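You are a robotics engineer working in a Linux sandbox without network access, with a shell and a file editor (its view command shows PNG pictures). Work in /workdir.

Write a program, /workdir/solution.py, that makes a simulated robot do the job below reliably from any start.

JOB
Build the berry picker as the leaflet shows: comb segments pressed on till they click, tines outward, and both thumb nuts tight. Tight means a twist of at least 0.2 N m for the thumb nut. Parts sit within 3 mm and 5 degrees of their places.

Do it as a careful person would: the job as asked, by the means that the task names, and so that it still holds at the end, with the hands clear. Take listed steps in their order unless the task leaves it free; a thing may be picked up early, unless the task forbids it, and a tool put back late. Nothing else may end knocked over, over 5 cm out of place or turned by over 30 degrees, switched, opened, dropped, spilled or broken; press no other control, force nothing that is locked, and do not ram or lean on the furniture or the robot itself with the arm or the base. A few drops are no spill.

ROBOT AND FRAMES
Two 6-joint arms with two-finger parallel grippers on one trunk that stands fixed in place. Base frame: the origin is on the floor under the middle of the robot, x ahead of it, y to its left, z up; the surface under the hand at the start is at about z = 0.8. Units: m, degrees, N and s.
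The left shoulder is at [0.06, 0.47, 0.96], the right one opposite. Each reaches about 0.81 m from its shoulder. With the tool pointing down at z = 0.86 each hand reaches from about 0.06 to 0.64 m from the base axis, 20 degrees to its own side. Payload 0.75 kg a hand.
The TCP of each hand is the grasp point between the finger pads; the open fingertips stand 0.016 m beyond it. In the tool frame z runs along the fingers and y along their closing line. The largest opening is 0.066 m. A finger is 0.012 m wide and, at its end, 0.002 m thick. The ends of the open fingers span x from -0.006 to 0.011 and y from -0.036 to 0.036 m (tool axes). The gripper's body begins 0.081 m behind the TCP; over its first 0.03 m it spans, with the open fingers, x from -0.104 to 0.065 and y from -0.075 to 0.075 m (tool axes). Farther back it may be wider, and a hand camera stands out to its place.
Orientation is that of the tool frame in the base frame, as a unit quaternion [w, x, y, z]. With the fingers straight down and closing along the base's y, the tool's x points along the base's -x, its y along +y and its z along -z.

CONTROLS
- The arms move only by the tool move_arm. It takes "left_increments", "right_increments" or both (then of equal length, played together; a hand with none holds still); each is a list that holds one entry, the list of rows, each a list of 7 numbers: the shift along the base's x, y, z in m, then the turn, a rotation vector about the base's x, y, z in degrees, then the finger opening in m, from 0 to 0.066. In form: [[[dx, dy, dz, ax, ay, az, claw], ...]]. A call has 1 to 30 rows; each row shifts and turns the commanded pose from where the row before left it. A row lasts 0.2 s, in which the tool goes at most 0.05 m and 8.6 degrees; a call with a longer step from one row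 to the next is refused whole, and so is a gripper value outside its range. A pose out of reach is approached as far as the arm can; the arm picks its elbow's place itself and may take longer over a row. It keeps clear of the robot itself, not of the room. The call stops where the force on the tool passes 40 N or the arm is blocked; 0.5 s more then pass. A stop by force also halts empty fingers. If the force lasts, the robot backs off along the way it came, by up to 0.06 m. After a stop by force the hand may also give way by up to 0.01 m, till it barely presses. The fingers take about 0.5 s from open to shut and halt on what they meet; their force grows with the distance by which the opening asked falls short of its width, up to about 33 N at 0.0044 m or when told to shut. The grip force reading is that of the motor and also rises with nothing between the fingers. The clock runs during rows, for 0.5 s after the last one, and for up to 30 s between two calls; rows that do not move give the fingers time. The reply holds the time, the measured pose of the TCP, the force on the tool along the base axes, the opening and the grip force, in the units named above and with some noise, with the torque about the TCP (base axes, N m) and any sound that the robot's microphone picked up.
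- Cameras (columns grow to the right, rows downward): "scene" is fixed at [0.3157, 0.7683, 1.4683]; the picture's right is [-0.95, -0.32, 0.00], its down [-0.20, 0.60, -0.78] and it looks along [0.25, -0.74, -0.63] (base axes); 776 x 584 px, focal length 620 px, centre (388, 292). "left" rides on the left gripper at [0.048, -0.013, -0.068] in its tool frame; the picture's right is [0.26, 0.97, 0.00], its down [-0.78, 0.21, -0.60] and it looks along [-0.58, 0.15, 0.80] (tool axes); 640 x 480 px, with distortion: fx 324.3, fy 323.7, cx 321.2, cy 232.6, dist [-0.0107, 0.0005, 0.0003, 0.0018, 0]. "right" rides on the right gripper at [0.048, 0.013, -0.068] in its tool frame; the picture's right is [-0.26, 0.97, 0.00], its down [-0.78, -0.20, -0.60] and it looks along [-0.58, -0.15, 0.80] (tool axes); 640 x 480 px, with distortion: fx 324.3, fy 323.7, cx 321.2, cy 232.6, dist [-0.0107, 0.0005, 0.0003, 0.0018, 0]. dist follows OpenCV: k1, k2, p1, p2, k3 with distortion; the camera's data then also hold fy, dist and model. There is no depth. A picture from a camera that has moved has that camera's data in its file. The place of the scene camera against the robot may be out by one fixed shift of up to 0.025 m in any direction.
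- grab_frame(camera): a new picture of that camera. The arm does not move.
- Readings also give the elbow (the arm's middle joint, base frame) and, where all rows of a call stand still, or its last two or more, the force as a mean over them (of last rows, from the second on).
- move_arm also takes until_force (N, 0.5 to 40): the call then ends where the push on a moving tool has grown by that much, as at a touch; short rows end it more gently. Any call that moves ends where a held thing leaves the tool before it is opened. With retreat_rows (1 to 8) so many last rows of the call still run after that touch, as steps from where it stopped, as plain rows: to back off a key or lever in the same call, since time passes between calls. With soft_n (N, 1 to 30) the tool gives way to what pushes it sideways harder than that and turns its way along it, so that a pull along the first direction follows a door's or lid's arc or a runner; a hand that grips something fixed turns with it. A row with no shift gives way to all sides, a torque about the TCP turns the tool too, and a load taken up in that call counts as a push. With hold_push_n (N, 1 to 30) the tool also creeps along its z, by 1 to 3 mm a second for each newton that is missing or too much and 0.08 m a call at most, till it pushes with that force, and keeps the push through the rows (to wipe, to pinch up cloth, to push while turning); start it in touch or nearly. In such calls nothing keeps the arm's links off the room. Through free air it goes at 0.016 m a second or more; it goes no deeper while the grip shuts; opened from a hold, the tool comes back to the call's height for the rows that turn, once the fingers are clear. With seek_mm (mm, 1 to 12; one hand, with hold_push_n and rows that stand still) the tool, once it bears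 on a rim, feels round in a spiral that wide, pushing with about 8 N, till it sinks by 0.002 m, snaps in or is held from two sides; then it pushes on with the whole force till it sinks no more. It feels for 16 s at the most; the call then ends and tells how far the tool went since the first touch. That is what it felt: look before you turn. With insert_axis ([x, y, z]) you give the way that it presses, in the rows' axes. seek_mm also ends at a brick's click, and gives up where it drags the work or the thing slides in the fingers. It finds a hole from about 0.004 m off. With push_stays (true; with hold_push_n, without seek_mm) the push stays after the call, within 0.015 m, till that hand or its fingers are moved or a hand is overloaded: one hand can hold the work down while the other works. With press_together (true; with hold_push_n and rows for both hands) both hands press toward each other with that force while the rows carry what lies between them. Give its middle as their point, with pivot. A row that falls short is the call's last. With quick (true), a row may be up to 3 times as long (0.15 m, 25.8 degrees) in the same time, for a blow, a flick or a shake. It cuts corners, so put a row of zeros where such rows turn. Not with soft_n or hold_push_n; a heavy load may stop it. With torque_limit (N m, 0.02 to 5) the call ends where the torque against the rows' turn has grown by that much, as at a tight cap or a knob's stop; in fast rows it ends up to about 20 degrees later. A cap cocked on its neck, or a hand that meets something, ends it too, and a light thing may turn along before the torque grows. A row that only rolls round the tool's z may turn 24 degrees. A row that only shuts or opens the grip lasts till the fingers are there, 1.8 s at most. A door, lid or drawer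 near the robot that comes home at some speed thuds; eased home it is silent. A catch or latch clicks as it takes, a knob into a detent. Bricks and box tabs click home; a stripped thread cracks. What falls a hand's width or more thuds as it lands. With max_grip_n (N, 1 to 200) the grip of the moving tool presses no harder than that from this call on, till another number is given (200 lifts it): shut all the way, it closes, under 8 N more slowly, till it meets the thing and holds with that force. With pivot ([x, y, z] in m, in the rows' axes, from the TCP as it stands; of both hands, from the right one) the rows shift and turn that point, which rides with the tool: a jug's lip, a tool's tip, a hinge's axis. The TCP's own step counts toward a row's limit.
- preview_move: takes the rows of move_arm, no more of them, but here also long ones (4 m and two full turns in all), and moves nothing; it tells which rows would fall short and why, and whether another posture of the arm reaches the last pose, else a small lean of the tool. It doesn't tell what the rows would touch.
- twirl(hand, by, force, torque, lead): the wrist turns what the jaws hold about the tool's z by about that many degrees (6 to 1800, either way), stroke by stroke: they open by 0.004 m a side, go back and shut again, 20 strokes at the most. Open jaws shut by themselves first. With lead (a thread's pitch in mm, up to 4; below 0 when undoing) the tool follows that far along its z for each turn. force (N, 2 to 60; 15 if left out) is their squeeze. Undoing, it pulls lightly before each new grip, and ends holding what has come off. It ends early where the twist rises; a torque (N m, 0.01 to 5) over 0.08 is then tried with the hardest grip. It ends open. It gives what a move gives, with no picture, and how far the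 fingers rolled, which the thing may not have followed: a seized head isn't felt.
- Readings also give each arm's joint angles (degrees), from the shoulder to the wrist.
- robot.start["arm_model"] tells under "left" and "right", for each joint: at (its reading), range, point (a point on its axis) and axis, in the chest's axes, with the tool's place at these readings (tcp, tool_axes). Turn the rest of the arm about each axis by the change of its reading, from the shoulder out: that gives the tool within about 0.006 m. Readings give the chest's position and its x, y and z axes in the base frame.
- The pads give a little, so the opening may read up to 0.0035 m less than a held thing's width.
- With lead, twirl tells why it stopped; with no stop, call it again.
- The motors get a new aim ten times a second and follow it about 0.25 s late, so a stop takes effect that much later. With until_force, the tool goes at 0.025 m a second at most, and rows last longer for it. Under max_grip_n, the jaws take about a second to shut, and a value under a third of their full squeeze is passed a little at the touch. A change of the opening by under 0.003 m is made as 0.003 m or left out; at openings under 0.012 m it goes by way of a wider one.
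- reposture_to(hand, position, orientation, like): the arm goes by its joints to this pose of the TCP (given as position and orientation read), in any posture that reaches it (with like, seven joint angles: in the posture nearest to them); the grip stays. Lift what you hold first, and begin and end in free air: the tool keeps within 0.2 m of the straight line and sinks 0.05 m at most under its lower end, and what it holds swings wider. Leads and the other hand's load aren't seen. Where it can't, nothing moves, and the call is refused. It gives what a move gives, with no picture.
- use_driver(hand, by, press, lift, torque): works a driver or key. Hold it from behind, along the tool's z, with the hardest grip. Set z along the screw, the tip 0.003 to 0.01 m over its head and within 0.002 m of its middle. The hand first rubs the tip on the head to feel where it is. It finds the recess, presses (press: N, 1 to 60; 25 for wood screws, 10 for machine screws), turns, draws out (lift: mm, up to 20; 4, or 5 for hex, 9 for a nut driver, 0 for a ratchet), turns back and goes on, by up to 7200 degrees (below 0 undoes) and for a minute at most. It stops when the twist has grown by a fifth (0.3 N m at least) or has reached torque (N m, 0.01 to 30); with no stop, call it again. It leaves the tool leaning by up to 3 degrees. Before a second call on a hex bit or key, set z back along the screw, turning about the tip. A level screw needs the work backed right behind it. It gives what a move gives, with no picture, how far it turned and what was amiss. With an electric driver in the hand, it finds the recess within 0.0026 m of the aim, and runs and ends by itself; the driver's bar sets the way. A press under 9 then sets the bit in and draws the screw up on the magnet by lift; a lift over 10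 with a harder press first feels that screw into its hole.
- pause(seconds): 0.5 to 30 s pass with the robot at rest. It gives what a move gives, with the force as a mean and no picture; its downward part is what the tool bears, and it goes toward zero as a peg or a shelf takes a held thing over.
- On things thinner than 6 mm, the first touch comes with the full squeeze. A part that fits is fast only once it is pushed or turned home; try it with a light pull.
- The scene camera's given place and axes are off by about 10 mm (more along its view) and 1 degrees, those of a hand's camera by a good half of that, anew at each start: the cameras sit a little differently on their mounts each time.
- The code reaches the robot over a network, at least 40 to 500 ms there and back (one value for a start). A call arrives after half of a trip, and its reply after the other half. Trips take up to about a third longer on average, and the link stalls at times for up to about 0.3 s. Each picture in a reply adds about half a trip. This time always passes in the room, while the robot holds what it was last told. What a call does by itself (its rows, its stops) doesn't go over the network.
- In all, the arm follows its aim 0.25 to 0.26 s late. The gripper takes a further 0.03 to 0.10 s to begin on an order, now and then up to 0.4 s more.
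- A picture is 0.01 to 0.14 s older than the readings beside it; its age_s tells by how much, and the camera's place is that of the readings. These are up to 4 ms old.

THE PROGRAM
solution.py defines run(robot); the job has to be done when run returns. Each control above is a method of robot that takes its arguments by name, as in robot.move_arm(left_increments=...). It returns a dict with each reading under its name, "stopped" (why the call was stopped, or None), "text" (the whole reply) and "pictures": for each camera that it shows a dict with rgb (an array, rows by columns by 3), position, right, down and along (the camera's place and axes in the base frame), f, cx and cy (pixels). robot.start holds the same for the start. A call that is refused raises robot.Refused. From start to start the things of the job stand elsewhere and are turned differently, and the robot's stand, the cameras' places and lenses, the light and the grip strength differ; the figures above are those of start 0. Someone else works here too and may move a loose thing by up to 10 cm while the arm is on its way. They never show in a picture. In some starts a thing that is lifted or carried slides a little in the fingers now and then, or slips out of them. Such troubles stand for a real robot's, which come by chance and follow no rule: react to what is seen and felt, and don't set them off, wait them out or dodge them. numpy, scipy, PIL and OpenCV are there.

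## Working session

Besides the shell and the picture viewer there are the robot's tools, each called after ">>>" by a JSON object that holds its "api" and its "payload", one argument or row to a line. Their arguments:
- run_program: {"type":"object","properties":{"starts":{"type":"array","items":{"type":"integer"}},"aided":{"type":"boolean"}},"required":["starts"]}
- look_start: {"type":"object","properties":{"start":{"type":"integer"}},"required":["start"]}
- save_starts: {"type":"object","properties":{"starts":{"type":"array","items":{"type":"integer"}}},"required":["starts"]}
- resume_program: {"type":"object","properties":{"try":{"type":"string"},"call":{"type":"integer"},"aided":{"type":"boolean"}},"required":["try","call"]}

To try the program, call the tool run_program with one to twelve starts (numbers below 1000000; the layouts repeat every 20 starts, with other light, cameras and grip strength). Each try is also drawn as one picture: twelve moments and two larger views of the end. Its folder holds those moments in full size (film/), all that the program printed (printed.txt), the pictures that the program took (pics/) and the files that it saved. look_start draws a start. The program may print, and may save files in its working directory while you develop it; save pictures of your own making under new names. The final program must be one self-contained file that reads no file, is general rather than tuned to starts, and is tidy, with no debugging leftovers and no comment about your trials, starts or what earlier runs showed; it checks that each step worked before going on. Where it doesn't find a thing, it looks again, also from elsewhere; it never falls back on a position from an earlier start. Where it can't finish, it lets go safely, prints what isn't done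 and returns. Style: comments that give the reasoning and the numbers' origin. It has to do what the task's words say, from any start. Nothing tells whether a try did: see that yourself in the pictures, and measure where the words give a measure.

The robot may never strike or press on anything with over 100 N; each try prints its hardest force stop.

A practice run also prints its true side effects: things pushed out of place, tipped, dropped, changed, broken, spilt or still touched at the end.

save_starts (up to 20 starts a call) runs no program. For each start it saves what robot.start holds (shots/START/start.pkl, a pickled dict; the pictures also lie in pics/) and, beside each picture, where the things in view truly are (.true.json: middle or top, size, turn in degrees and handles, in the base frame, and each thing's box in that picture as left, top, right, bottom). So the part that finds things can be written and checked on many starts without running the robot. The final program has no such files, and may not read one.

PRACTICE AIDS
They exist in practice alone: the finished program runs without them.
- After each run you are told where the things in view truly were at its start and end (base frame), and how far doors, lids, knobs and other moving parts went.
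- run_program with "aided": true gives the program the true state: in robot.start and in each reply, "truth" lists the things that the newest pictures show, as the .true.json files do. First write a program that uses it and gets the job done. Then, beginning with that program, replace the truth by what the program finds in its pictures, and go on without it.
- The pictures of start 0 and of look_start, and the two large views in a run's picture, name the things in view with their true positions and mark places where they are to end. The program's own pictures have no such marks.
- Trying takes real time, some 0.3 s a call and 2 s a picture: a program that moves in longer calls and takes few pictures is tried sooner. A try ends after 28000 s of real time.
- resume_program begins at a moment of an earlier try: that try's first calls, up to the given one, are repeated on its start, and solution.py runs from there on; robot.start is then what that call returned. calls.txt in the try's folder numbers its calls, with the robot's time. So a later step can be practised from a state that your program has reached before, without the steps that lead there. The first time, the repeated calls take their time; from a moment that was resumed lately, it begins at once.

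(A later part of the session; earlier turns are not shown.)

>>> {"api": "run_program", "payload": {
  "starts": [60,61,63,64,65,67,69,72,73,74,75,79],
  "aided": true
}}

```text
start 60: the program ran to its end; ended at 1606 s after 902 calls; force stops 0; side effects: none; picture: runs/031_start60/film.png
truly, at the start (base frame, m): clamp bar middle [0.485, -0.265, 0.829], turned -90.0 degrees; picker side middle [0.555, 0.285, 0.852], turned -90.0 degrees; picker side middle [0.555, 0.225, 0.852], turned -90.0 degrees; picker back middle [0.605, -0.245, 0.852], turned -90.0 degrees; berry gate middle [0.555, -0.245, 0.847], turned -90.0 degrees; handle plate middle [0.376, -0.284, 0.84], turned -143.0 degrees; comb segment middle [0.497, 0.362, 0.824], turned 112.0 degrees; comb segment middle [0.368, 0.363, 0.824], turned 119.0 degrees; comb segment middle [0.375, -0.052, 0.824], turned -13.0 degrees; comb segment middle [0.403, 0.235, 0.824], turned 78.0 degrees; comb segment middle [0.464, 0.13, 0.824], turned -113.0 degrees; comb segment middle [0.347, 0.122, 0.824], turned 79.0 degrees; thumb nut middle [0.295, -0.163, 0.823], turned -102.0 degrees; thumb nut middle [0.521, -0.095, 0.823], turned -1.0 degrees; picker floor middle [0.475, 0.005, 0.862], turned -90.0 degrees; back wall block middle [0.58, -0.245, 0.824], turned -90.0 degrees
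truly, at the end (base frame, m): clamp bar middle [0.391, -0.003, 0.839], turned 93.0 degrees; picker side middle [0.442, 0.06, 0.856], turned -86.0 degrees; picker side middle [0.448, -0.062, 0.856], turned -87.0 degrees; berry gate middle [0.416, -0.003, 0.86], turned -87.0 degrees; handle plate middle [0.457, -0.001, 0.912], turned 93.0 degrees; comb segment middle [0.355, -0.05, 0.834], turned -87.0 degrees; comb segment middle [0.354, -0.032, 0.834], turned -87.0 degrees; comb segment middle [0.35, 0.04, 0.834], turned -87.0 degrees; comb segment middle [0.351, 0.022, 0.834], turned -87.0 degrees; comb segment middle [0.352, 0.004, 0.834], turned -87.0 degrees; comb segment middle [0.353, -0.014, 0.834], turned -87.0 degrees; thumb nut middle [0.459, -0.062, 0.903], turned 149.0 degrees; thumb nut middle [0.454, 0.061, 0.903], turned -47.0 degrees; grow bag rim middle [0.479, 0.586, 0.993]; open grow bag middle [0.479, 0.586, 0.876], turned -90.0 degrees
, 10.0, 180, 0), ('side', 0.2, 61.1, 10.0, 1, 0), ('side', -0.2, -61.1, 10.0, 0, 0), ('gate', -29.1, -0.5, 19.0, 0, 0), ('lid', 12.0, -0.6, 71.0, 180, 0), ('comb', -53.9, -44.2, 10.0, 0, 0), ('comb', -54.0, -26.2, 10.0, 0, 0), ('comb', -54.2, 45.9, 10.0, 0, 1), ('comb', -54.2, 27.9, 10.0, 0, 0), ('comb', -54.1, 9.9, 10.0, 0, 1), ('comb', -54.1, -8.2, 10.0, 0, 0), ('nut', 10.8, -61.6, 80.0, -124, 0), ('nut', 12.2, 61.4, 80.0, 40, 0)]
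CHECKPOINT 899 tight 11:52:48 cpu 267 t 1291.6 1598.7
ALL DONE

start 61: the program ran to its end; ended at 1836 s after 1002 calls; force stops 0; side effects: none; picture: runs/031_start61/film.png
truly, at the start (base frame, m): clamp bar middle [0.485, -0.365, 0.829], turned -90.0 degrees; picker side middle [0.555, 0.185, 0.852], turned -90.0 degrees; picker side middle [0.555, 0.125, 0.852], turned -90.0 degrees; picker back middle [0.605, -0.345, 0.852], turned -90.0 degrees; berry gate middle [0.555, -0.345, 0.847], turned -90.0 degrees; handle plate middle [0.385, -0.375, 0.84], turned -90.0 degrees; comb segment middle [0.394, 0.257, 0.824], turned -90.0 degrees; comb segment middle [0.394, 0.209, 0.824], turned -90.0 degrees; comb segment middle [0.344, -0.07, 0.824], turned -107.0 degrees; comb segment middle [0.488, 0.05, 0.824], turned 174.0 degrees; comb segment middle [0.397, 0.117, 0.824], turned 6.0 degrees; comb segment middle [0.394, 0.017, 0.824], turned -90.0 degrees; thumb nut middle [0.325, -0.188, 0.823], turned -140.0 degrees; thumb nut middle [0.356, -0.134, 0.823], turned 16.0 degrees; side wall block middle [0.565, 0.155, 0.824], turned 0.0 degrees; picker floor middle [0.475, -0.095, 0.862], turned -90.0 degrees
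truly, at the end (base frame, m): clamp bar middle [0.389, -0.069, 0.839], turned -86.0 degrees; picker side middle [0.447, -0.128, 0.856], turned -85.0 degrees; picker side middle [0.439, -0.005, 0.856], turned -86.0 degrees; berry gate middle [0.413, -0.071, 0.86], turned 93.0 degrees; handle plate middle [0.454, -0.065, 0.912], turned 94.0 degrees; comb segment middle [0.353, -0.117, 0.834], turned -86.0 degrees; comb segment middle [0.352, -0.099, 0.834], turned -86.0 degrees; comb segment middle [0.347, -0.027, 0.834], turned -86.0 degrees; comb segment middle [0.348, -0.045, 0.834], turned -86.0 degrees; comb segment middle [0.349, -0.063, 0.834], turned -86.0 degrees; comb segment middle [0.351, -0.081, 0.834], turned -86.0 degrees; thumb nut middle [0.45, -0.003, 0.903], turned -113.0 degrees; thumb nut middle [0.458, -0.126, 0.903], turned -22.0 degrees; grow bag rim middle [0.479, 0.486, 0.993]; open grow bag middle [0.479, 0.486, 0.876], turned -90.0 degrees
TRUTH floor [-32.  29.   4.] [('bar', -54.1, 0.8, 10.0, 0, 0), ('side', -0.3, -62.1, 10.0, 1, 0), ('side', 0.3, 61.1, 10.0, 0, 0), ('gate', -30.3, -2.9, 19.0, 179, 1), ('lid', 11.0, 0.2, 71.0, 180, 0), ('comb', -54.8, -44.6, 10.0, 0, 0), ('comb', -54.6, -26.6, 10.0, 0, 0), ('comb', -54.5, 45.6, 10.0, 0, 0), ('comb', -54.3, -8.5, 10.0, 0, 1), ('nut', 11.4, 62.4, 80.0, -27, 0), ('nut', 10.8, -60.9, 80.0, 64, 0)]
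CHECKPOINT 999 tight 12:02:36 cpu 296 t 1488.7 1828.8
ALL DONE

start 63: the program ran to its end; ended at 1807 s after 963 calls; force stops 0; side effects: none; picture: runs/031_start63/film.png
truly, at the start (base frame, m): clamp bar middle [0.435, -0.315, 0.829], turned -90.0 degrees; picker side middle [0.505, 0.235, 0.852], turned -90.0 degrees; picker side middle [0.505, 0.175, 0.852], turned -90.0 degrees; picker back middle [0.555, -0.295, 0.852], turned -90.0 degrees; berry gate middle [0.505, -0.295, 0.847], turned -90.0 degrees; handle plate middle [0.319, -0.319, 0.84], turned -54.0 degrees; comb segment middle [0.285, 0.296, 0.824], turned -101.0 degrees; comb segment middle [0.331, -0.007, 0.824], turned 9.0 degrees; comb segment middle [0.345, 0.211, 0.824], turned -90.0 degrees; comb segment middle [0.4, 0.305, 0.824], turned -73.0 degrees; comb segment middle [0.472, 0.082, 0.824], turned 77.0 degrees; comb segment middle [0.286, -0.175, 0.824], turned 82.0 degrees; thumb nut middle [0.452, -0.166, 0.823], turned -62.0 degrees; thumb nut middle [0.278, 0.022, 0.823], turned 128.0 degrees; picker floor middle [0.425, -0.045, 0.862], turned -90.0 degrees; picker work board middle [0.445, -0.045, 0.807], turned -90.0 degrees
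truly, at the end (base frame, m): clamp bar middle [0.371, -0.044, 0.839], turned -93.0 degrees; picker side middle [0.421, -0.109, 0.856], turned -93.0 degrees; picker side middle [0.428, 0.014, 0.856], turned -93.0 degrees; berry gate middle [0.394, -0.045, 0.86], turned -93.0 degrees; handle plate middle [0.436, -0.048, 0.912], turned 86.0 degrees; comb segment middle [0.33, -0.068, 0.834], turned -94.0 degrees; comb segment middle [0.335, 0.003, 0.834], turned -94.0 degrees; comb segment middle [0.333, -0.033, 0.834], turned -94.0 degrees; comb segment middle [0.329, -0.086, 0.834], turned -94.0 degrees; comb segment middle [0.331, -0.05, 0.834], turned -94.0 degrees; comb segment middle [0.334, -0.015, 0.834], turned -94.0 degrees; thumb nut middle [0.432, -0.109, 0.903], turned -84.0 degrees; thumb nut middle [0.44, 0.013, 0.903], turned -158.0 degrees; grow bag rim middle [0.429, 0.536, 0.993]; open grow bag middle [0.429, 0.536, 0.876], turned -90.0 degrees; back wall block middle [0.529, -0.295, 0.824], turned -90.0 degrees
.1, 10.0, 1, 0), ('side', -1.3, 61.1, 10.0, 1, 0), ('back', 58.1, 0.1, 10.0, 180, 0), ('gate', -31.1, -0.2, 19.0, 1, 0), ('lid', 11.0, -0.2, 71.0, 180, 0), ('comb', -54.8, -27.6, 10.0, 0, 0), ('comb', -54.8, 43.6, 10.0, 0, 0), ('comb', -54.3, 7.5, 10.0, 0, 0), ('comb', -54.5, -45.6, 10.0, 0, 0), ('comb', -55.1, -9.5, 10.0, 0, 0), ('comb', -54.5, 25.6, 10.0, 0, 0), ('nut', 11.3, -61.4, 80.0, 10, 0), ('nut', 10.8, 60.9, 80.0, -64, 0)]
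CHECKPOINT 960 tight 11:58:57 cpu 437 t 1524.0 1799.7
ALL DONE

start 64: the program ran to its end; ended at 1673 s after 843 calls; force stops 0; side effects: none; picture: runs/031_start64/film.png
truly, at the start (base frame, m): clamp bar middle [0.426, -0.256, 0.829], turned 78.0 degrees; picker side middle [0.505, 0.235, 0.852], turned -90.0 degrees; picker side middle [0.505, 0.175, 0.852], turned -90.0 degrees; picker back middle [0.555, -0.295, 0.852], turned -90.0 degrees; berry gate middle [0.505, -0.295, 0.847], turned -90.0 degrees; handle plate middle [0.335, -0.325, 0.84], turned -90.0 degrees; comb segment middle [0.386, 0.304, 0.824], turned -79.0 degrees; comb segment middle [0.345, 0.259, 0.824], turned -90.0 degrees; comb segment middle [0.495, 0.066, 0.824], turned 98.0 degrees; comb segment middle [0.254, 0.27, 0.824], turned -173.0 degrees; comb segment middle [0.345, 0.115, 0.824], turned -90.0 degrees; comb segment middle [0.38, 0.069, 0.824], turned 78.0 degrees; thumb nut middle [0.317, 0.022, 0.823], turned -180.0 degrees; thumb nut middle [0.247, -0.21, 0.823], turned 138.0 degrees; side wall block middle [0.515, 0.205, 0.824], turned 0.0 degrees; picker floor middle [0.425, -0.045, 0.862], turned -90.0 degrees
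truly, at the end (base frame, m): clamp bar middle [0.37, -0.04, 0.839], turned -96.0 degrees; picker side middle [0.431, 0.015, 0.856], turned -97.0 degrees; picker side middle [0.418, -0.107, 0.856], turned -96.0 degrees; berry gate middle [0.396, -0.044, 0.86], turned 84.0 degrees; handle plate middle [0.436, -0.047, 0.912], turned 84.0 degrees; comb segment middle [0.328, -0.081, 0.834], turned -96.0 degrees; comb segment middle [0.331, -0.045, 0.834], turned -96.0 degrees; comb segment middle [0.33, -0.063, 0.834], turned -96.0 degrees; comb segment middle [0.335, -0.01, 0.834], turned -96.0 degrees; comb segment middle [0.337, 0.008, 0.834], turned -96.0 degrees; comb segment middle [0.333, -0.028, 0.834], turned -96.0 degrees; thumb nut middle [0.442, 0.014, 0.903], turned -149.0 degrees; thumb nut middle [0.429, -0.109, 0.903], turned 109.0 degrees; grow bag rim middle [0.429, 0.536, 0.993]; open grow bag middle [0.429, 0.536, 0.876], turned -90.0 degrees; back wall block middle [0.528, -0.295, 0.824], turned -91.0 degrees
.3, 10.0, 0, 0), ('side', 0.6, 61.4, 10.0, -1, 0), ('side', 0.4, -61.3, 10.0, 0, 0), ('back', 59.3, 0.2, 10.0, 0, 0), ('gate', -30.0, -1.1, 19.0, 180, 2), ('lid', 12.0, 0.3, 71.0, 180, 0), ('comb', -53.3, -44.8, 10.0, 0, 0), ('comb', -54.1, -8.7, 10.0, 0, 1), ('comb', -53.2, -26.7, 10.0, 0, 0), ('comb', -53.8, 26.5, 10.0, 0, 1), ('comb', -53.9, 8.4, 10.0, 0, 1), ('nut', 11.6, 61.6, 80.0, -53, 0), ('nut', 11.6, -62.1, 80.0, -155, 0)]
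CHECKPOINT 840 tight 11:57:15 cpu 201 t 1333.0 1665.2
ALL DONE

start 65: the program ran to its end; ended at 1838 s after 1040 calls; force stops 0; side effects: none; picture: runs/031_start65/film.png
truly, at the start (base frame, m): clamp bar middle [0.526, -0.411, 0.829], turned 118.0 degrees; picker side middle [0.605, 0.185, 0.852], turned -90.0 degrees; picker side middle [0.605, 0.125, 0.852], turned -90.0 degrees; picker back middle [0.655, -0.345, 0.852], turned -90.0 degrees; berry gate middle [0.605, -0.345, 0.847], turned -90.0 degrees; handle plate middle [0.395, -0.295, 0.84], turned 94.0 degrees; comb segment middle [0.462, 0.308, 0.809], turned -87.0 degrees; comb segment middle [0.414, 0.109, 0.824], turned -90.0 degrees; comb segment middle [0.361, 0.253, 0.824], turned -29.0 degrees; comb segment middle [0.37, -0.086, 0.824], turned -24.0 degrees; comb segment middle [0.506, 0.209, 0.824], turned -165.0 degrees; comb segment middle [0.444, 0.017, 0.824], turned -90.0 degrees; thumb nut middle [0.51, -0.252, 0.823], turned 137.0 degrees; thumb nut middle [0.524, 0.049, 0.823], turned 77.0 degrees; back wall block middle [0.63, -0.345, 0.824], turned -90.0 degrees; picker floor middle [0.525, -0.095, 0.862], turned -90.0 degrees
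truly, at the end (base frame, m): clamp bar middle [0.388, -0.051, 0.839], turned 97.0 degrees; picker side middle [0.435, 0.017, 0.856], turned -84.0 degrees; picker side middle [0.449, -0.106, 0.856], turned -82.0 degrees; berry gate middle [0.412, -0.051, 0.86], turned 97.0 degrees; handle plate middle [0.453, -0.043, 0.912], turned -83.0 degrees; comb segment middle [0.355, -0.1, 0.834], turned -83.0 degrees; comb segment middle [0.348, -0.046, 0.834], turned -83.0 degrees; comb segment middle [0.35, -0.064, 0.834], turned -83.0 degrees; comb segment middle [0.353, -0.082, 0.834], turned -83.0 degrees; thumb nut middle [0.446, 0.018, 0.903], turned 65.0 degrees; thumb nut middle [0.46, -0.104, 0.903], turned 122.0 degrees; grow bag rim middle [0.529, 0.486, 0.993]; open grow bag middle [0.529, 0.486, 0.876], turned -90.0 degrees
TRUTH floor [-84.  51.   7.] [('bar', -53.5, -0.5, 10.0, 180, 0), ('side', 1.5, 61.3, 10.0, -1, 0), ('side', 0.4, -62.5, 10.0, 1, 0), ('lid', 12.0, -0.5, 71.0, 0, 0), ('comb', -53.7, -45.1, 10.0, 0, 0), ('comb', -54.1, 9.3, 10.0, 0, 0), ('comb', -54.3, -8.8, 10.0, 0, 0), ('comb', -53.5, -27.0, 10.0, 0, 0), ('nut', 12.5, 60.9, 80.0, 148, 0), ('nut', 11.5, -61.9, 80.0, -155, 0)]
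CHECKPOINT 1037 tight 12:05:37 cpu 308 t 1465.9 1830.3
ALL DONE

start 67: the program ran to its end; ended at 2685 s after 1766 calls; force stops 0; side effects: none; picture: runs/031_start67/film.png
truly, at the start (base frame, m): clamp bar middle [0.444, -0.353, 0.822], turned -104.0 degrees; picker side middle [0.505, 0.285, 0.852], turned -90.0 degrees; picker side middle [0.505, 0.225, 0.852], turned -90.0 degrees; picker back middle [0.555, -0.245, 0.852], turned -90.0 degrees; berry gate middle [0.505, -0.245, 0.847], turned -90.0 degrees; handle plate middle [0.336, -0.295, 0.84], turned 88.0 degrees; comb segment middle [0.38, 0.375, 0.824], turned -113.0 degrees; comb segment middle [0.302, 0.319, 0.824], turned 87.0 degrees; comb segment middle [0.393, 0.252, 0.824], turned 21.0 degrees; comb segment middle [0.477, 0.137, 0.824], turned 48.0 degrees; comb segment middle [0.289, 0.205, 0.824], turned -78.0 degrees; comb segment middle [0.31, 0.114, 0.824], turned -146.0 degrees; thumb nut middle [0.337, -0.187, 0.823], turned 14.0 degrees; thumb nut middle [0.258, 0.012, 0.823], turned -90.0 degrees; picker floor middle [0.425, 0.005, 0.862], turned -90.0 degrees; picker work board middle [0.445, 0.005, 0.807], turned -90.0 degrees
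truly, at the end (base frame, m): clamp bar middle [0.37, 0.012, 0.839], turned 92.0 degrees; picker side middle [0.426, -0.048, 0.856], turned -87.0 degrees; picker side middle [0.423, 0.076, 0.856], turned -89.0 degrees; berry gate middle [0.395, 0.015, 0.86], turned -88.0 degrees; handle plate middle [0.436, 0.015, 0.912], turned -88.0 degrees; comb segment middle [0.333, -0.033, 0.834], turned -88.0 degrees; comb segment middle [0.33, 0.057, 0.834], turned -88.0 degrees; comb segment middle [0.331, 0.021, 0.834], turned -88.0 degrees; comb segment middle [0.332, 0.003, 0.834], turned -88.0 degrees; comb segment middle [0.331, 0.039, 0.834], turned -88.0 degrees; comb segment middle [0.332, -0.015, 0.834], turned -88.0 degrees; thumb nut middle [0.434, 0.076, 0.903], turned -141.0 degrees; grow bag rim middle [0.429, 0.586, 0.993]; open grow bag middle [0.429, 0.586, 0.876], turned -90.0 degrees; side wall block middle [0.515, 0.255, 0.824], turned 0.0 degrees; back wall block middle [0.529, -0.245, 0.824], turned -90.0 degrees
1, 10.0, 180, 0), ('side', -0.2, -62.0, 10.0, 1, 0), ('side', 1.2, 62.0, 10.0, -1, 0), ('gate', -29.9, 2.0, 19.0, 0, 1), ('lid', 12.0, 0.6, 71.0, 0, 0), ('comb', -54.1, -43.8, 10.0, 0, 0), ('comb', -53.9, 46.3, 10.0, 0, 0), ('comb', -54.2, 10.2, 10.0, 0, 0), ('comb', -53.8, -7.8, 10.0, 0, 1), ('comb', -53.6, 28.2, 10.0, 0, 0), ('comb', -54.5, -25.8, 10.0, 0, 1), ('nut', 11.9, -61.5, 80.0, -75, 0), ('nut', 12.2, 61.6, 80.0, -53, 0)]
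CHECKPOINT 1763 tight 13:23:30 cpu 634 t 2367.3 2677.7
ALL DONE

start 69: the program ran to its end; ended at 1200 s after 498 calls; force stops 0; side effects: none; picture: runs/031_start69/film.png
truly, at the start (base frame, m): clamp bar middle [0.443, -0.29, 0.829], turned 81.0 degrees; picker side middle [0.505, 0.235, 0.852], turned -90.0 degrees; picker side middle [0.505, 0.175, 0.852], turned -90.0 degrees; picker back middle [0.555, -0.295, 0.852], turned -90.0 degrees; berry gate middle [0.505, -0.295, 0.847], turned -90.0 degrees; handle plate middle [0.335, -0.325, 0.84], turned -90.0 degrees; comb segment middle [0.267, 0.287, 0.824], turned 178.0 degrees; comb segment middle [0.421, 0.321, 0.824], turned -121.0 degrees; comb segment middle [0.362, 0.205, 0.824], turned -76.0 degrees; comb segment middle [0.252, -0.027, 0.824], turned 169.0 degrees; comb segment middle [0.252, 0.138, 0.824], turned 165.0 degrees; comb segment middle [0.345, 0.067, 0.824], turned -90.0 degrees; thumb nut middle [0.26, -0.224, 0.823], turned -99.0 degrees; thumb nut middle [0.282, -0.152, 0.823], turned 84.0 degrees; picker floor middle [0.425, -0.045, 0.862], turned -90.0 degrees; picker work board middle [0.445, -0.045, 0.807], turned -90.0 degrees
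truly, at the end (base frame, m): clamp bar middle [0.37, -0.041, 0.839], turned -91.0 degrees; picker side middle [0.426, 0.019, 0.856], turned -91.0 degrees; picker side middle [0.422, -0.104, 0.856], turned -92.0 degrees; picker back middle [0.483, -0.044, 0.856], turned -91.0 degrees; berry gate middle [0.395, -0.043, 0.86], turned 89.0 degrees; handle plate middle [0.335, -0.325, 0.84], turned -90.0 degrees; comb segment middle [0.332, 0.004, 0.834], turned -91.0 degrees; comb segment middle [0.331, -0.086, 0.834], turned -91.0 degrees; comb segment middle [0.331, -0.05, 0.834], turned -91.0 degrees; comb segment middle [0.332, -0.014, 0.834], turned -91.0 degrees; comb segment middle [0.331, -0.068, 0.834], turned -91.0 degrees; comb segment middle [0.331, -0.032, 0.834], turned -91.0 degrees; thumb nut middle [0.282, -0.152, 0.823], turned 84.0 degrees; grow bag rim middle [0.429, 0.536, 0.993]; back wall block middle [0.529, -0.295, 0.824], turned -90.0 degrees; open grow bag middle [0.429, 0.536, 0.876], turned -90.0 degrees
    return _nx.concatenate(arrs, 0, dtype=dtype, casting=casting)
           ~~~~~~~~~~~~~~~^^^^^^^^^^^^^^^^^^^^^^^^^^^^^^^^^^^^^^^
ValueError: need at least one array to concatenate

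start 72: the program ran to its end; ended at 1633 s after 869 calls; force stops 0; side effects: none; picture: runs/031_start72/film.png
truly, at the start (base frame, m): clamp bar middle [0.477, -0.217, 0.829], turned -77.0 degrees; picker side middle [0.555, 0.235, 0.852], turned -90.0 degrees; picker side middle [0.555, 0.175, 0.852], turned -90.0 degrees; picker back middle [0.605, -0.295, 0.852], turned -90.0 degrees; berry gate middle [0.555, -0.295, 0.847], turned -90.0 degrees; handle plate middle [0.419, -0.421, 0.84], turned -50.0 degrees; comb segment middle [0.542, 0.323, 0.824], turned 115.0 degrees; comb segment middle [0.394, 0.259, 0.824], turned -90.0 degrees; comb segment middle [0.394, 0.211, 0.824], turned -90.0 degrees; comb segment middle [0.343, 0.154, 0.824], turned -60.0 degrees; comb segment middle [0.454, 0.124, 0.824], turned -99.0 degrees; comb segment middle [0.394, 0.067, 0.824], turned -90.0 degrees; thumb nut middle [0.329, -0.139, 0.823], turned -128.0 degrees; thumb nut middle [0.361, -0.013, 0.823], turned 78.0 degrees; picker floor middle [0.475, -0.045, 0.862], turned -90.0 degrees; picker work board middle [0.495, -0.045, 0.807], turned -90.0 degrees
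truly, at the end (base frame, m): clamp bar middle [0.395, -0.035, 0.839], turned -88.0 degrees; picker side middle [0.448, 0.029, 0.856], turned -89.0 degrees; picker side middle [0.451, -0.095, 0.856], turned -88.0 degrees; berry gate middle [0.42, -0.034, 0.86], turned 92.0 degrees; handle plate middle [0.46, -0.032, 0.912], turned 91.0 degrees; comb segment middle [0.357, -0.044, 0.834], turned -89.0 degrees; comb segment middle [0.358, -0.08, 0.834], turned -89.0 degrees; comb segment middle [0.357, -0.062, 0.834], turned -89.0 degrees; thumb nut middle [0.459, 0.029, 0.903], turned -60.0 degrees; thumb nut middle [0.462, -0.094, 0.903], turned 152.0 degrees; grow bag rim middle [0.479, 0.536, 0.993]; open grow bag middle [0.479, 0.536, 0.876], turned -90.0 degrees
, 10.0, 0, 0), ('side', 0.9, -62.0, 10.0, 1, 0), ('back', 60.0, 1.0, 10.0, 1, 0), ('gate', -30.0, -0.5, 19.0, -179, 1), ('lid', 11.0, 0.8, 71.0, -180, 0), ('comb', -53.7, -9.4, 10.0, 0, 0), ('comb', -53.3, -45.4, 10.0, 0, 0), ('comb', -54.0, 26.6, 10.0, 0, 1), ('comb', -53.4, 8.6, 10.0, 0, 0), ('comb', -54.0, -27.4, 10.0, 0, 0), ('comb', -53.7, 44.6, 10.0, 0, 0), ('nut', 11.1, 61.8, 80.0, 29, 0), ('nut', 11.9, -61.2, 80.0, -119, 0)]
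CHECKPOINT 866 tight 12:10:11 cpu 202 t 1317.2 1625.6
ALL DONE

start 73: the program ran to its end; ended at 1431 s after 788 calls; force stops 0; side effects: none; picture: runs/031_start73/film.png
truly, at the start (base frame, m): clamp bar middle [0.419, -0.245, 0.829], turned 93.0 degrees; picker side middle [0.505, 0.335, 0.852], turned -90.0 degrees; picker side middle [0.505, 0.275, 0.852], turned -90.0 degrees; picker back middle [0.555, -0.195, 0.852], turned -90.0 degrees; berry gate middle [0.505, -0.195, 0.847], turned -90.0 degrees; handle plate middle [0.335, -0.225, 0.84], turned -90.0 degrees; comb segment middle [0.303, 0.401, 0.824], turned -3.0 degrees; comb segment middle [0.485, 0.149, 0.824], turned 85.0 degrees; comb segment middle [0.39, 0.316, 0.824], turned -159.0 degrees; comb segment middle [0.287, 0.266, 0.824], turned -104.0 degrees; comb segment middle [0.34, 0.198, 0.824], turned -73.0 degrees; comb segment middle [0.267, 0.109, 0.824], turned 22.0 degrees; thumb nut middle [0.284, -0.081, 0.823], turned -110.0 degrees; side wall block middle [0.515, 0.305, 0.824], turned 0.0 degrees; picker floor middle [0.425, 0.055, 0.862], turned -90.0 degrees; picker work board middle [0.445, 0.055, 0.807], turned -90.0 degrees
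truly, at the end (base frame, m): clamp bar middle [0.353, 0.019, 0.839], turned 91.0 degrees; picker side middle [0.408, -0.041, 0.856], turned -90.0 degrees; picker side middle [0.406, 0.081, 0.856], turned -90.0 degrees; berry gate middle [0.377, 0.022, 0.86], turned 90.0 degrees; handle plate middle [0.418, 0.02, 0.912], turned 90.0 degrees; comb segment middle [0.315, -0.026, 0.834], turned -89.0 degrees; comb segment middle [0.315, -0.008, 0.834], turned -89.0 degrees; comb segment middle [0.314, 0.046, 0.834], turned -89.0 degrees; comb segment middle [0.314, 0.028, 0.834], turned -89.0 degrees; comb segment middle [0.314, 0.01, 0.834], turned -89.0 degrees; comb segment middle [0.314, 0.064, 0.834], turned -89.0 degrees; thumb nut middle [0.418, 0.081, 0.903], turned 152.0 degrees; thumb nut middle [0.419, -0.042, 0.903], turned 171.0 degrees; grow bag rim middle [0.429, 0.636, 0.993]; side wall block middle [0.515, 0.305, 0.824], turned 0.0 degrees; open grow bag middle [0.429, 0.636, 0.876], turned -90.0 degrees
10.0, -1, 0), ('side', 0.1, 61.0, 10.0, -1, 0), ('back', 59.0, -0.0, 10.0, 0, 0), ('gate', -30.0, 2.5, 19.0, 179, 0), ('lid', 11.0, -0.2, 71.0, 179, 0), ('comb', -54.3, -44.4, 10.0, 0, 0), ('comb', -54.0, -26.4, 10.0, 0, 1), ('comb', -54.0, 27.6, 10.0, 0, 0), ('comb', -54.3, 9.6, 10.0, 0, 0), ('comb', -54.7, -8.4, 10.0, 0, 0), ('comb', -53.7, 45.6, 10.0, 0, 0), ('nut', 12.1, 60.8, 80.0, -119, 0), ('nut', 10.9, -62.2, 80.0, -100, 0)]
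CHECKPOINT 785 tight 11:46:52 cpu 210 t 1114.5 1423.9
ALL DONE

start 74: the program ran to its end; ended at 894 s after 399 calls; force stops 0; side effects: picker floor tipped; picker floor is still touched; picture: runs/031_start74/film.png
truly, at the start (base frame, m): clamp bar middle [0.472, -0.346, 0.829], turned -85.0 degrees; picker side middle [0.555, 0.135, 0.852], turned -90.0 degrees; picker side middle [0.555, 0.075, 0.852], turned -90.0 degrees; picker back middle [0.605, -0.395, 0.852], turned -90.0 degrees; berry gate middle [0.555, -0.395, 0.847], turned -90.0 degrees; handle plate middle [0.432, -0.523, 0.84], turned 173.0 degrees; comb segment middle [0.454, 0.22, 0.824], turned 125.0 degrees; comb segment middle [0.315, 0.118, 0.824], turned 1.0 degrees; comb segment middle [0.395, 0.111, 0.824], turned -90.0 degrees; comb segment middle [0.445, -0.052, 0.824], turned 91.0 degrees; comb segment middle [0.395, 0.015, 0.824], turned -90.0 degrees; comb segment middle [0.348, -0.171, 0.824], turned -8.0 degrees; thumb nut middle [0.3, -0.254, 0.823], turned -23.0 degrees; thumb nut middle [0.32, -0.385, 0.823], turned -74.0 degrees; back wall block middle [0.58, -0.395, 0.824], turned -90.0 degrees; picker floor middle [0.475, -0.145, 0.862], turned -90.0 degrees
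truly, at the end (base frame, m): clamp bar middle [0.472, -0.346, 0.829], turned -85.0 degrees; picker side middle [0.555, 0.135, 0.852], turned -90.0 degrees; picker side middle [0.555, 0.075, 0.852], turned -90.0 degrees; picker back middle [0.605, -0.395, 0.852], turned -90.0 degrees; berry gate middle [0.555, -0.395, 0.847], turned -90.0 degrees; handle plate middle [0.432, -0.523, 0.84], turned 173.0 degrees; comb segment middle [0.454, 0.22, 0.824], turned 125.0 degrees; comb segment middle [0.336, -0.119, 0.824], turned -116.0 degrees; comb segment middle [0.479, 0.179, 0.824], turned 130.0 degrees; comb segment middle [0.352, -0.087, 0.828], turned -116.0 degrees; comb segment middle [0.344, -0.103, 0.829], turned -116.0 degrees; comb segment middle [0.36, -0.071, 0.827], turned -116.0 degrees; thumb nut middle [0.3, -0.254, 0.823], turned -23.0 degrees; thumb nut middle [0.32, -0.385, 0.823], turned -74.0 degrees; grow bag rim middle [0.479, 0.436, 0.993]; open grow bag middle [0.479, 0.436, 0.876], turned -90.0 degrees
 0), ('comb', -21.0, 365.0, 9.0, 125.0, 0), ('comb', -139.0, 25.0, 9.0, -116.0, 178), ('comb', 4.0, 324.0, 9.0, 130.0, 0), ('comb', -123.0, 58.0, 13.0, -116.0, 175), ('comb', -131.0, 41.0, 14.0, -116.0, 175), ('comb', -115.0, 74.0, 12.0, -116.0, 175), ('nut', -175.0, -109.0, 8.0, -23.0, 0), ('nut', -155.0, -240.0, 8.0, -74.0, 0), ('floor', -217.0, 71.0, -18.0, -116.0, 175), ('side wall block', 90.0, 250.0, 9.0, 0.0, 0)]
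CHECKPOINT 396 trouble 11:09:07 cpu 304 t 876.1 769.9
END too many troubles

start 75: the program ran to its end; ended at 1520 s after 760 calls; force stops 0; side effects: none; picture: runs/031_start75/film.png
truly, at the start (base frame, m): clamp bar middle [0.515, -0.061, 0.829], turned 10.0 degrees; picker side middle [0.555, 0.335, 0.852], turned -90.0 degrees; picker side middle [0.555, 0.275, 0.852], turned -90.0 degrees; picker back middle [0.605, -0.195, 0.852], turned -90.0 degrees; berry gate middle [0.555, -0.195, 0.847], turned -90.0 degrees; handle plate middle [0.385, -0.225, 0.84], turned -90.0 degrees; comb segment middle [0.412, 0.358, 0.824], turned 81.0 degrees; comb segment middle [0.298, 0.081, 0.824], turned -4.0 degrees; comb segment middle [0.394, 0.263, 0.824], turned -90.0 degrees; comb segment middle [0.326, 0.194, 0.824], turned -52.0 degrees; comb segment middle [0.522, 0.194, 0.824], turned 135.0 degrees; thumb nut middle [0.392, -0.119, 0.823], turned 35.0 degrees; thumb nut middle [0.378, -0.043, 0.823], turned 155.0 degrees; picker floor middle [0.475, 0.055, 0.862], turned -90.0 degrees; picker work board middle [0.495, 0.055, 0.807], turned -90.0 degrees; side wall block middle [0.565, 0.305, 0.824], turned 0.0 degrees
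truly, at the end (base frame, m): clamp bar middle [0.377, 0.013, 0.839], turned -89.0 degrees; picker side middle [0.43, 0.074, 0.856], turned -89.0 degrees; picker side middle [0.431, -0.049, 0.856], turned -88.0 degrees; picker back middle [0.489, 0.014, 0.856], turned 91.0 degrees; berry gate middle [0.495, -0.252, 0.841], turned -90.0 degrees; handle plate middle [0.385, -0.225, 0.84], turned -90.0 degrees; comb segment middle [0.338, 0.003, 0.834], turned -90.0 degrees; comb segment middle [0.337, 0.057, 0.834], turned -90.0 degrees; comb segment middle [0.338, -0.033, 0.834], turned -90.0 degrees; comb segment middle [0.338, 0.021, 0.834], turned -90.0 degrees; comb segment middle [0.337, 0.039, 0.834], turned -90.0 degrees; comb segment middle [0.338, -0.015, 0.834], turned -90.0 degrees; thumb nut middle [0.392, -0.119, 0.823], turned 35.0 degrees; thumb nut middle [0.481, -0.124, 0.823], turned -14.0 degrees; grow bag rim middle [0.479, 0.636, 0.993]
  [pic 221 call 752]
   fit held gate 0.63 n81/81 [ 0.4  0.5  0.6  0.7 -0.5 -0.6]
   put down [ 1.06 -0.36  2.82  0.03  0.36 -0.43]

start 79: the program ran to its end; ended at 1544 s after 869 calls; force stops 0; side effects: none; picture: runs/031_start79/film.png
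truly, at the start (base frame, m): clamp bar middle [0.401, -0.152, 0.829], turned 5.0 degrees; picker side middle [0.505, 0.235, 0.852], turned -90.0 degrees; picker side middle [0.505, 0.175, 0.852], turned -90.0 degrees; picker back middle [0.555, -0.295, 0.852], turned -90.0 degrees; berry gate middle [0.505, -0.295, 0.847], turned -90.0 degrees; handle plate middle [0.359, -0.363, 0.84], turned 3.0 degrees; comb segment middle [0.345, 0.307, 0.824], turned -90.0 degrees; comb segment middle [0.345, 0.259, 0.824], turned -90.0 degrees; comb segment middle [0.253, 0.099, 0.824], turned -17.0 degrees; comb segment middle [0.286, -0.068, 0.824], turned -173.0 degrees; comb segment middle [0.342, 0.155, 0.824], turned -43.0 degrees; comb segment middle [0.281, 0.007, 0.824], turned 90.0 degrees; thumb nut middle [0.473, 0.064, 0.823], turned -9.0 degrees; thumb nut middle [0.456, -0.21, 0.823], turned 171.0 degrees; picker floor middle [0.425, -0.045, 0.862], turned -90.0 degrees; picker work board middle [0.445, -0.045, 0.807], turned -90.0 degrees
truly, at the end (base frame, m): clamp bar middle [0.375, -0.047, 0.839], turned -86.0 degrees; picker side middle [0.433, -0.104, 0.856], turned -86.0 degrees; picker side middle [0.424, 0.019, 0.856], turned -86.0 degrees; berry gate middle [0.399, -0.045, 0.86], turned 94.0 degrees; handle plate middle [0.44, -0.041, 0.912], turned -86.0 degrees; comb segment middle [0.34, -0.094, 0.834], turned -86.0 degrees; comb segment middle [0.338, -0.076, 0.834], turned -86.0 degrees; comb segment middle [0.337, -0.058, 0.834], turned -86.0 degrees; comb segment middle [0.334, -0.023, 0.834], turned -86.0 degrees; comb segment middle [0.336, -0.04, 0.834], turned -86.0 degrees; comb segment middle [0.333, -0.005, 0.834], turned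 -86.0 degrees; thumb nut middle [0.435, 0.02, 0.903], turned 1.0 degrees; grow bag rim middle [0.429, 0.536, 0.993]; open grow bag middle [0.429, 0.536, 0.876], turned -90.0 degrees; back wall block middle [0.529, -0.295, 0.824], turned -90.0 degrees; side wall block middle [0.515, 0.205, 0.824], turned 0.0 degrees
62.1, 10.0, 0, 0), ('side', -0.7, 61.2, 10.0, 0, 0), ('back', 58.1, -0.1, 10.0, 0, 0), ('gate', -31.1, -0.8, 19.0, 180, 1), ('lid', 11.0, 0.2, 71.0, 0, 0), ('comb', -53.9, -45.7, 10.0, 0, 0), ('comb', -54.7, -27.6, 10.0, 0, 1), ('comb', -54.4, -9.5, 10.0, 0, 0), ('comb', -54.9, 25.6, 10.0, 0, 0), ('comb', -54.1, 8.5, 10.0, 0, 0), ('comb', -54.7, 43.6, 10.0, 0, 0), ('nut', 10.3, 61.4, 80.0, 87, 0), ('nut', 11.7, -62.0, 80.0, -76, 0)]
CHECKPOINT 866 tight 11:53:27 cpu 277 t 1239.0 1536.5
ALL DONE
```

```bash
cd /workdir; cp -r src src_ctx8a
for s in 60 61 63 64 65 67 69 72 73 74 75 79; do echo "== $s"; grep "Trying again\|^END\|ALL DONE\|Error\|STOPPED\|REFUSED" runs/031_start$s/log.txt | cut -c1-110 | head -9; done; python w/st.py 031 2>&1 | tail -3
```

```text
== 60
Trying again: the side does not go home
Trying again: the nut is not where it was
ALL DONE
== 61
STOPPED time_s: 141.0 | stopped in row 8 (right hand): the held thing left the tool; the commanded pose is now
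Trying again: the nut has slipped out of the fingers
Trying again: the nut is not where it was
Trying again: the lid is not to be seen in the fingers
ALL DONE
== 63
Trying again: the comb is not where it was
Trying again: the gate sits too crooked in the fingers
Trying again: the gate sits too crooked in the fingers
Trying again: the gate sits too crooked in the fingers
Trying again: the gate sits too crooked in the fingers
Trying again: the gate sits too crooked in the fingers
Trying again: the gate sits too crooked in the fingers
STOPPED time_s: 926.4 | right hand out of reach, approached as far as the arm can: row 7 (row 7: the arm would
ALL DONE
== 64
ALL DONE
== 65
STOPPED time_s: 515.2 | stopped in row 5 (right hand): the held thing left the tool; the commanded pose is now
Trying again: the bar has slipped out of the fingers
Trying again: the floor has turned with the nut
Trying again: the floor is not where it was
ALL DONE
== 67
Trying again: the comb is not where it was
Trying again: the gate does not go on
Trying again: the gate does not go on
Trying again: the gate does not go on
Trying again: the gate does not go on
Trying again: the gate does not go on
Trying again: the gate does not go on
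ALL DONE
== 69
Trying again: the gate does not sit in its place
ValueError: need at least one array to concatenate
== 72
ALL DONE
== 73
ALL DONE
== 74
Trying again: the comb does not go on
Trying again: the floor is not where it was
Trying again: the floor is not where it was
Trying again: the floor is not where it was
Trying again: the floor is not where it was
Trying again: the floor is not where it was
Trying again: the floor is not where it was
Trying again: the floor is not where it was
END too many troubles
== 75
Trying again: the side does not go home
Trying again: the back does not go home
Trying again: the back is not to be seen in the fingers
Trying again: the back is not to be seen in the fingers
Trying again: the gate sits too crooked in the fingers
Trying again: the gate sits too crooked in the fingers
Trying again: the gate sits too crooked in the fingers
Trying again: the gate sits too crooked in the fingers
END too many troubles
== 79
Trying again: the comb is not where it was
ALL DONE
nut 18 retries ['60:-1', '60:-1', '61:-1', '61:-1', '63:-1', '63:-1', '64:-1', '64:-1', '65:-1', '65:-1', '67:-1', '67:-1', '72:-1', '72:-1', '73:-1', '73:-1', '79:-1', '79:-1']
  seated med [-0.06  0.31  5.57  0.05  0.02  0.2 ] z range 4.57 6.17
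  inspect home [0.51 0.56 0.65] gain [0.03 0.05 0.06] n 66.0 | held [0.26 0.46 0.62] loose [0.01 0.56 0.67] floor [  0.28   0.37   0.45  56.   114.8  238.  ]
```

```bash
cd /workdir && tail -22 runs/031_start69/log.txt | cut -c1-160; grep -n "carry lid" runs/031_start69/log.txt
```

```text
  File "solution.py", line 2217, in tidy
    plan = next((plan for plan in plans if plan[1]), None)
  File "solution.py", line 2217, in <genexpr>
    plan = next((plan for plan in plans if plan[1]), None)
                                  ^^^^^
  File "solution.py", line 2213, in <genexpr>
    ((p, plan_righting(self.arms, self.station(p), self.board.T, self.spaces()))
         ~~~~~~~~~~~~~^^^^^^^^^^^^^^^^^^^^^^^^^^^^^^^^^^^^^^^^^^^^^^^^^^^^^^^^^
  File "solution.py", line 1233, in plan_righting
    limit, carry = plan_stopover(arms, start, onward, board, keep_off, limit, rest)
                   ~~~~~~~~~~~~~^^^^^^^^^^^^^^^^^^^^^^^^^^^^^^^^^^^^^^^^^^^^^^^^^^^
  File "solution.py", line 1210, in plan_stopover
    for cost, arm, grasp in varied_grasps(arms, station)]
                            ~~~~~~~~~~~~~^^^^^^^^^^^^^^^
  File "solution.py", line 1169, in varied_grasps
    strains = station.strains(arm)
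  File "solution.py", line 1127, in strains
    ups = np.vstack([(rest.T @ twins(self.kind))[:, 2, :3] for rest in self.rests])
    return _nx.concatenate(arrs, 0, dtype=dtype, casting=casting)
           ~~~~~~~~~~~~~~~^^^^^^^^^^^^^^^^^^^^^^^^^^^^^^^^^^^^^^^
ValueError: need at least one array to concatenate
```

```bash
cd /workdir && ls && wc -l src/*.py
```

```text
pics
runs
shots
solution.py
src
src_ctx6
src_ctx8a
start0
w
    99 src/a_geom.py
   155 src/b_shape.py
   205 src/c_pic.py
   199 src/c_zparts.py
   341 src/d_arm.py
   335 src/e_plan.py
   128 src/f_find.py
   405 src/g_bench.py
   300 src/h_act.py
   183 src/i_job.py
  2350 total
```

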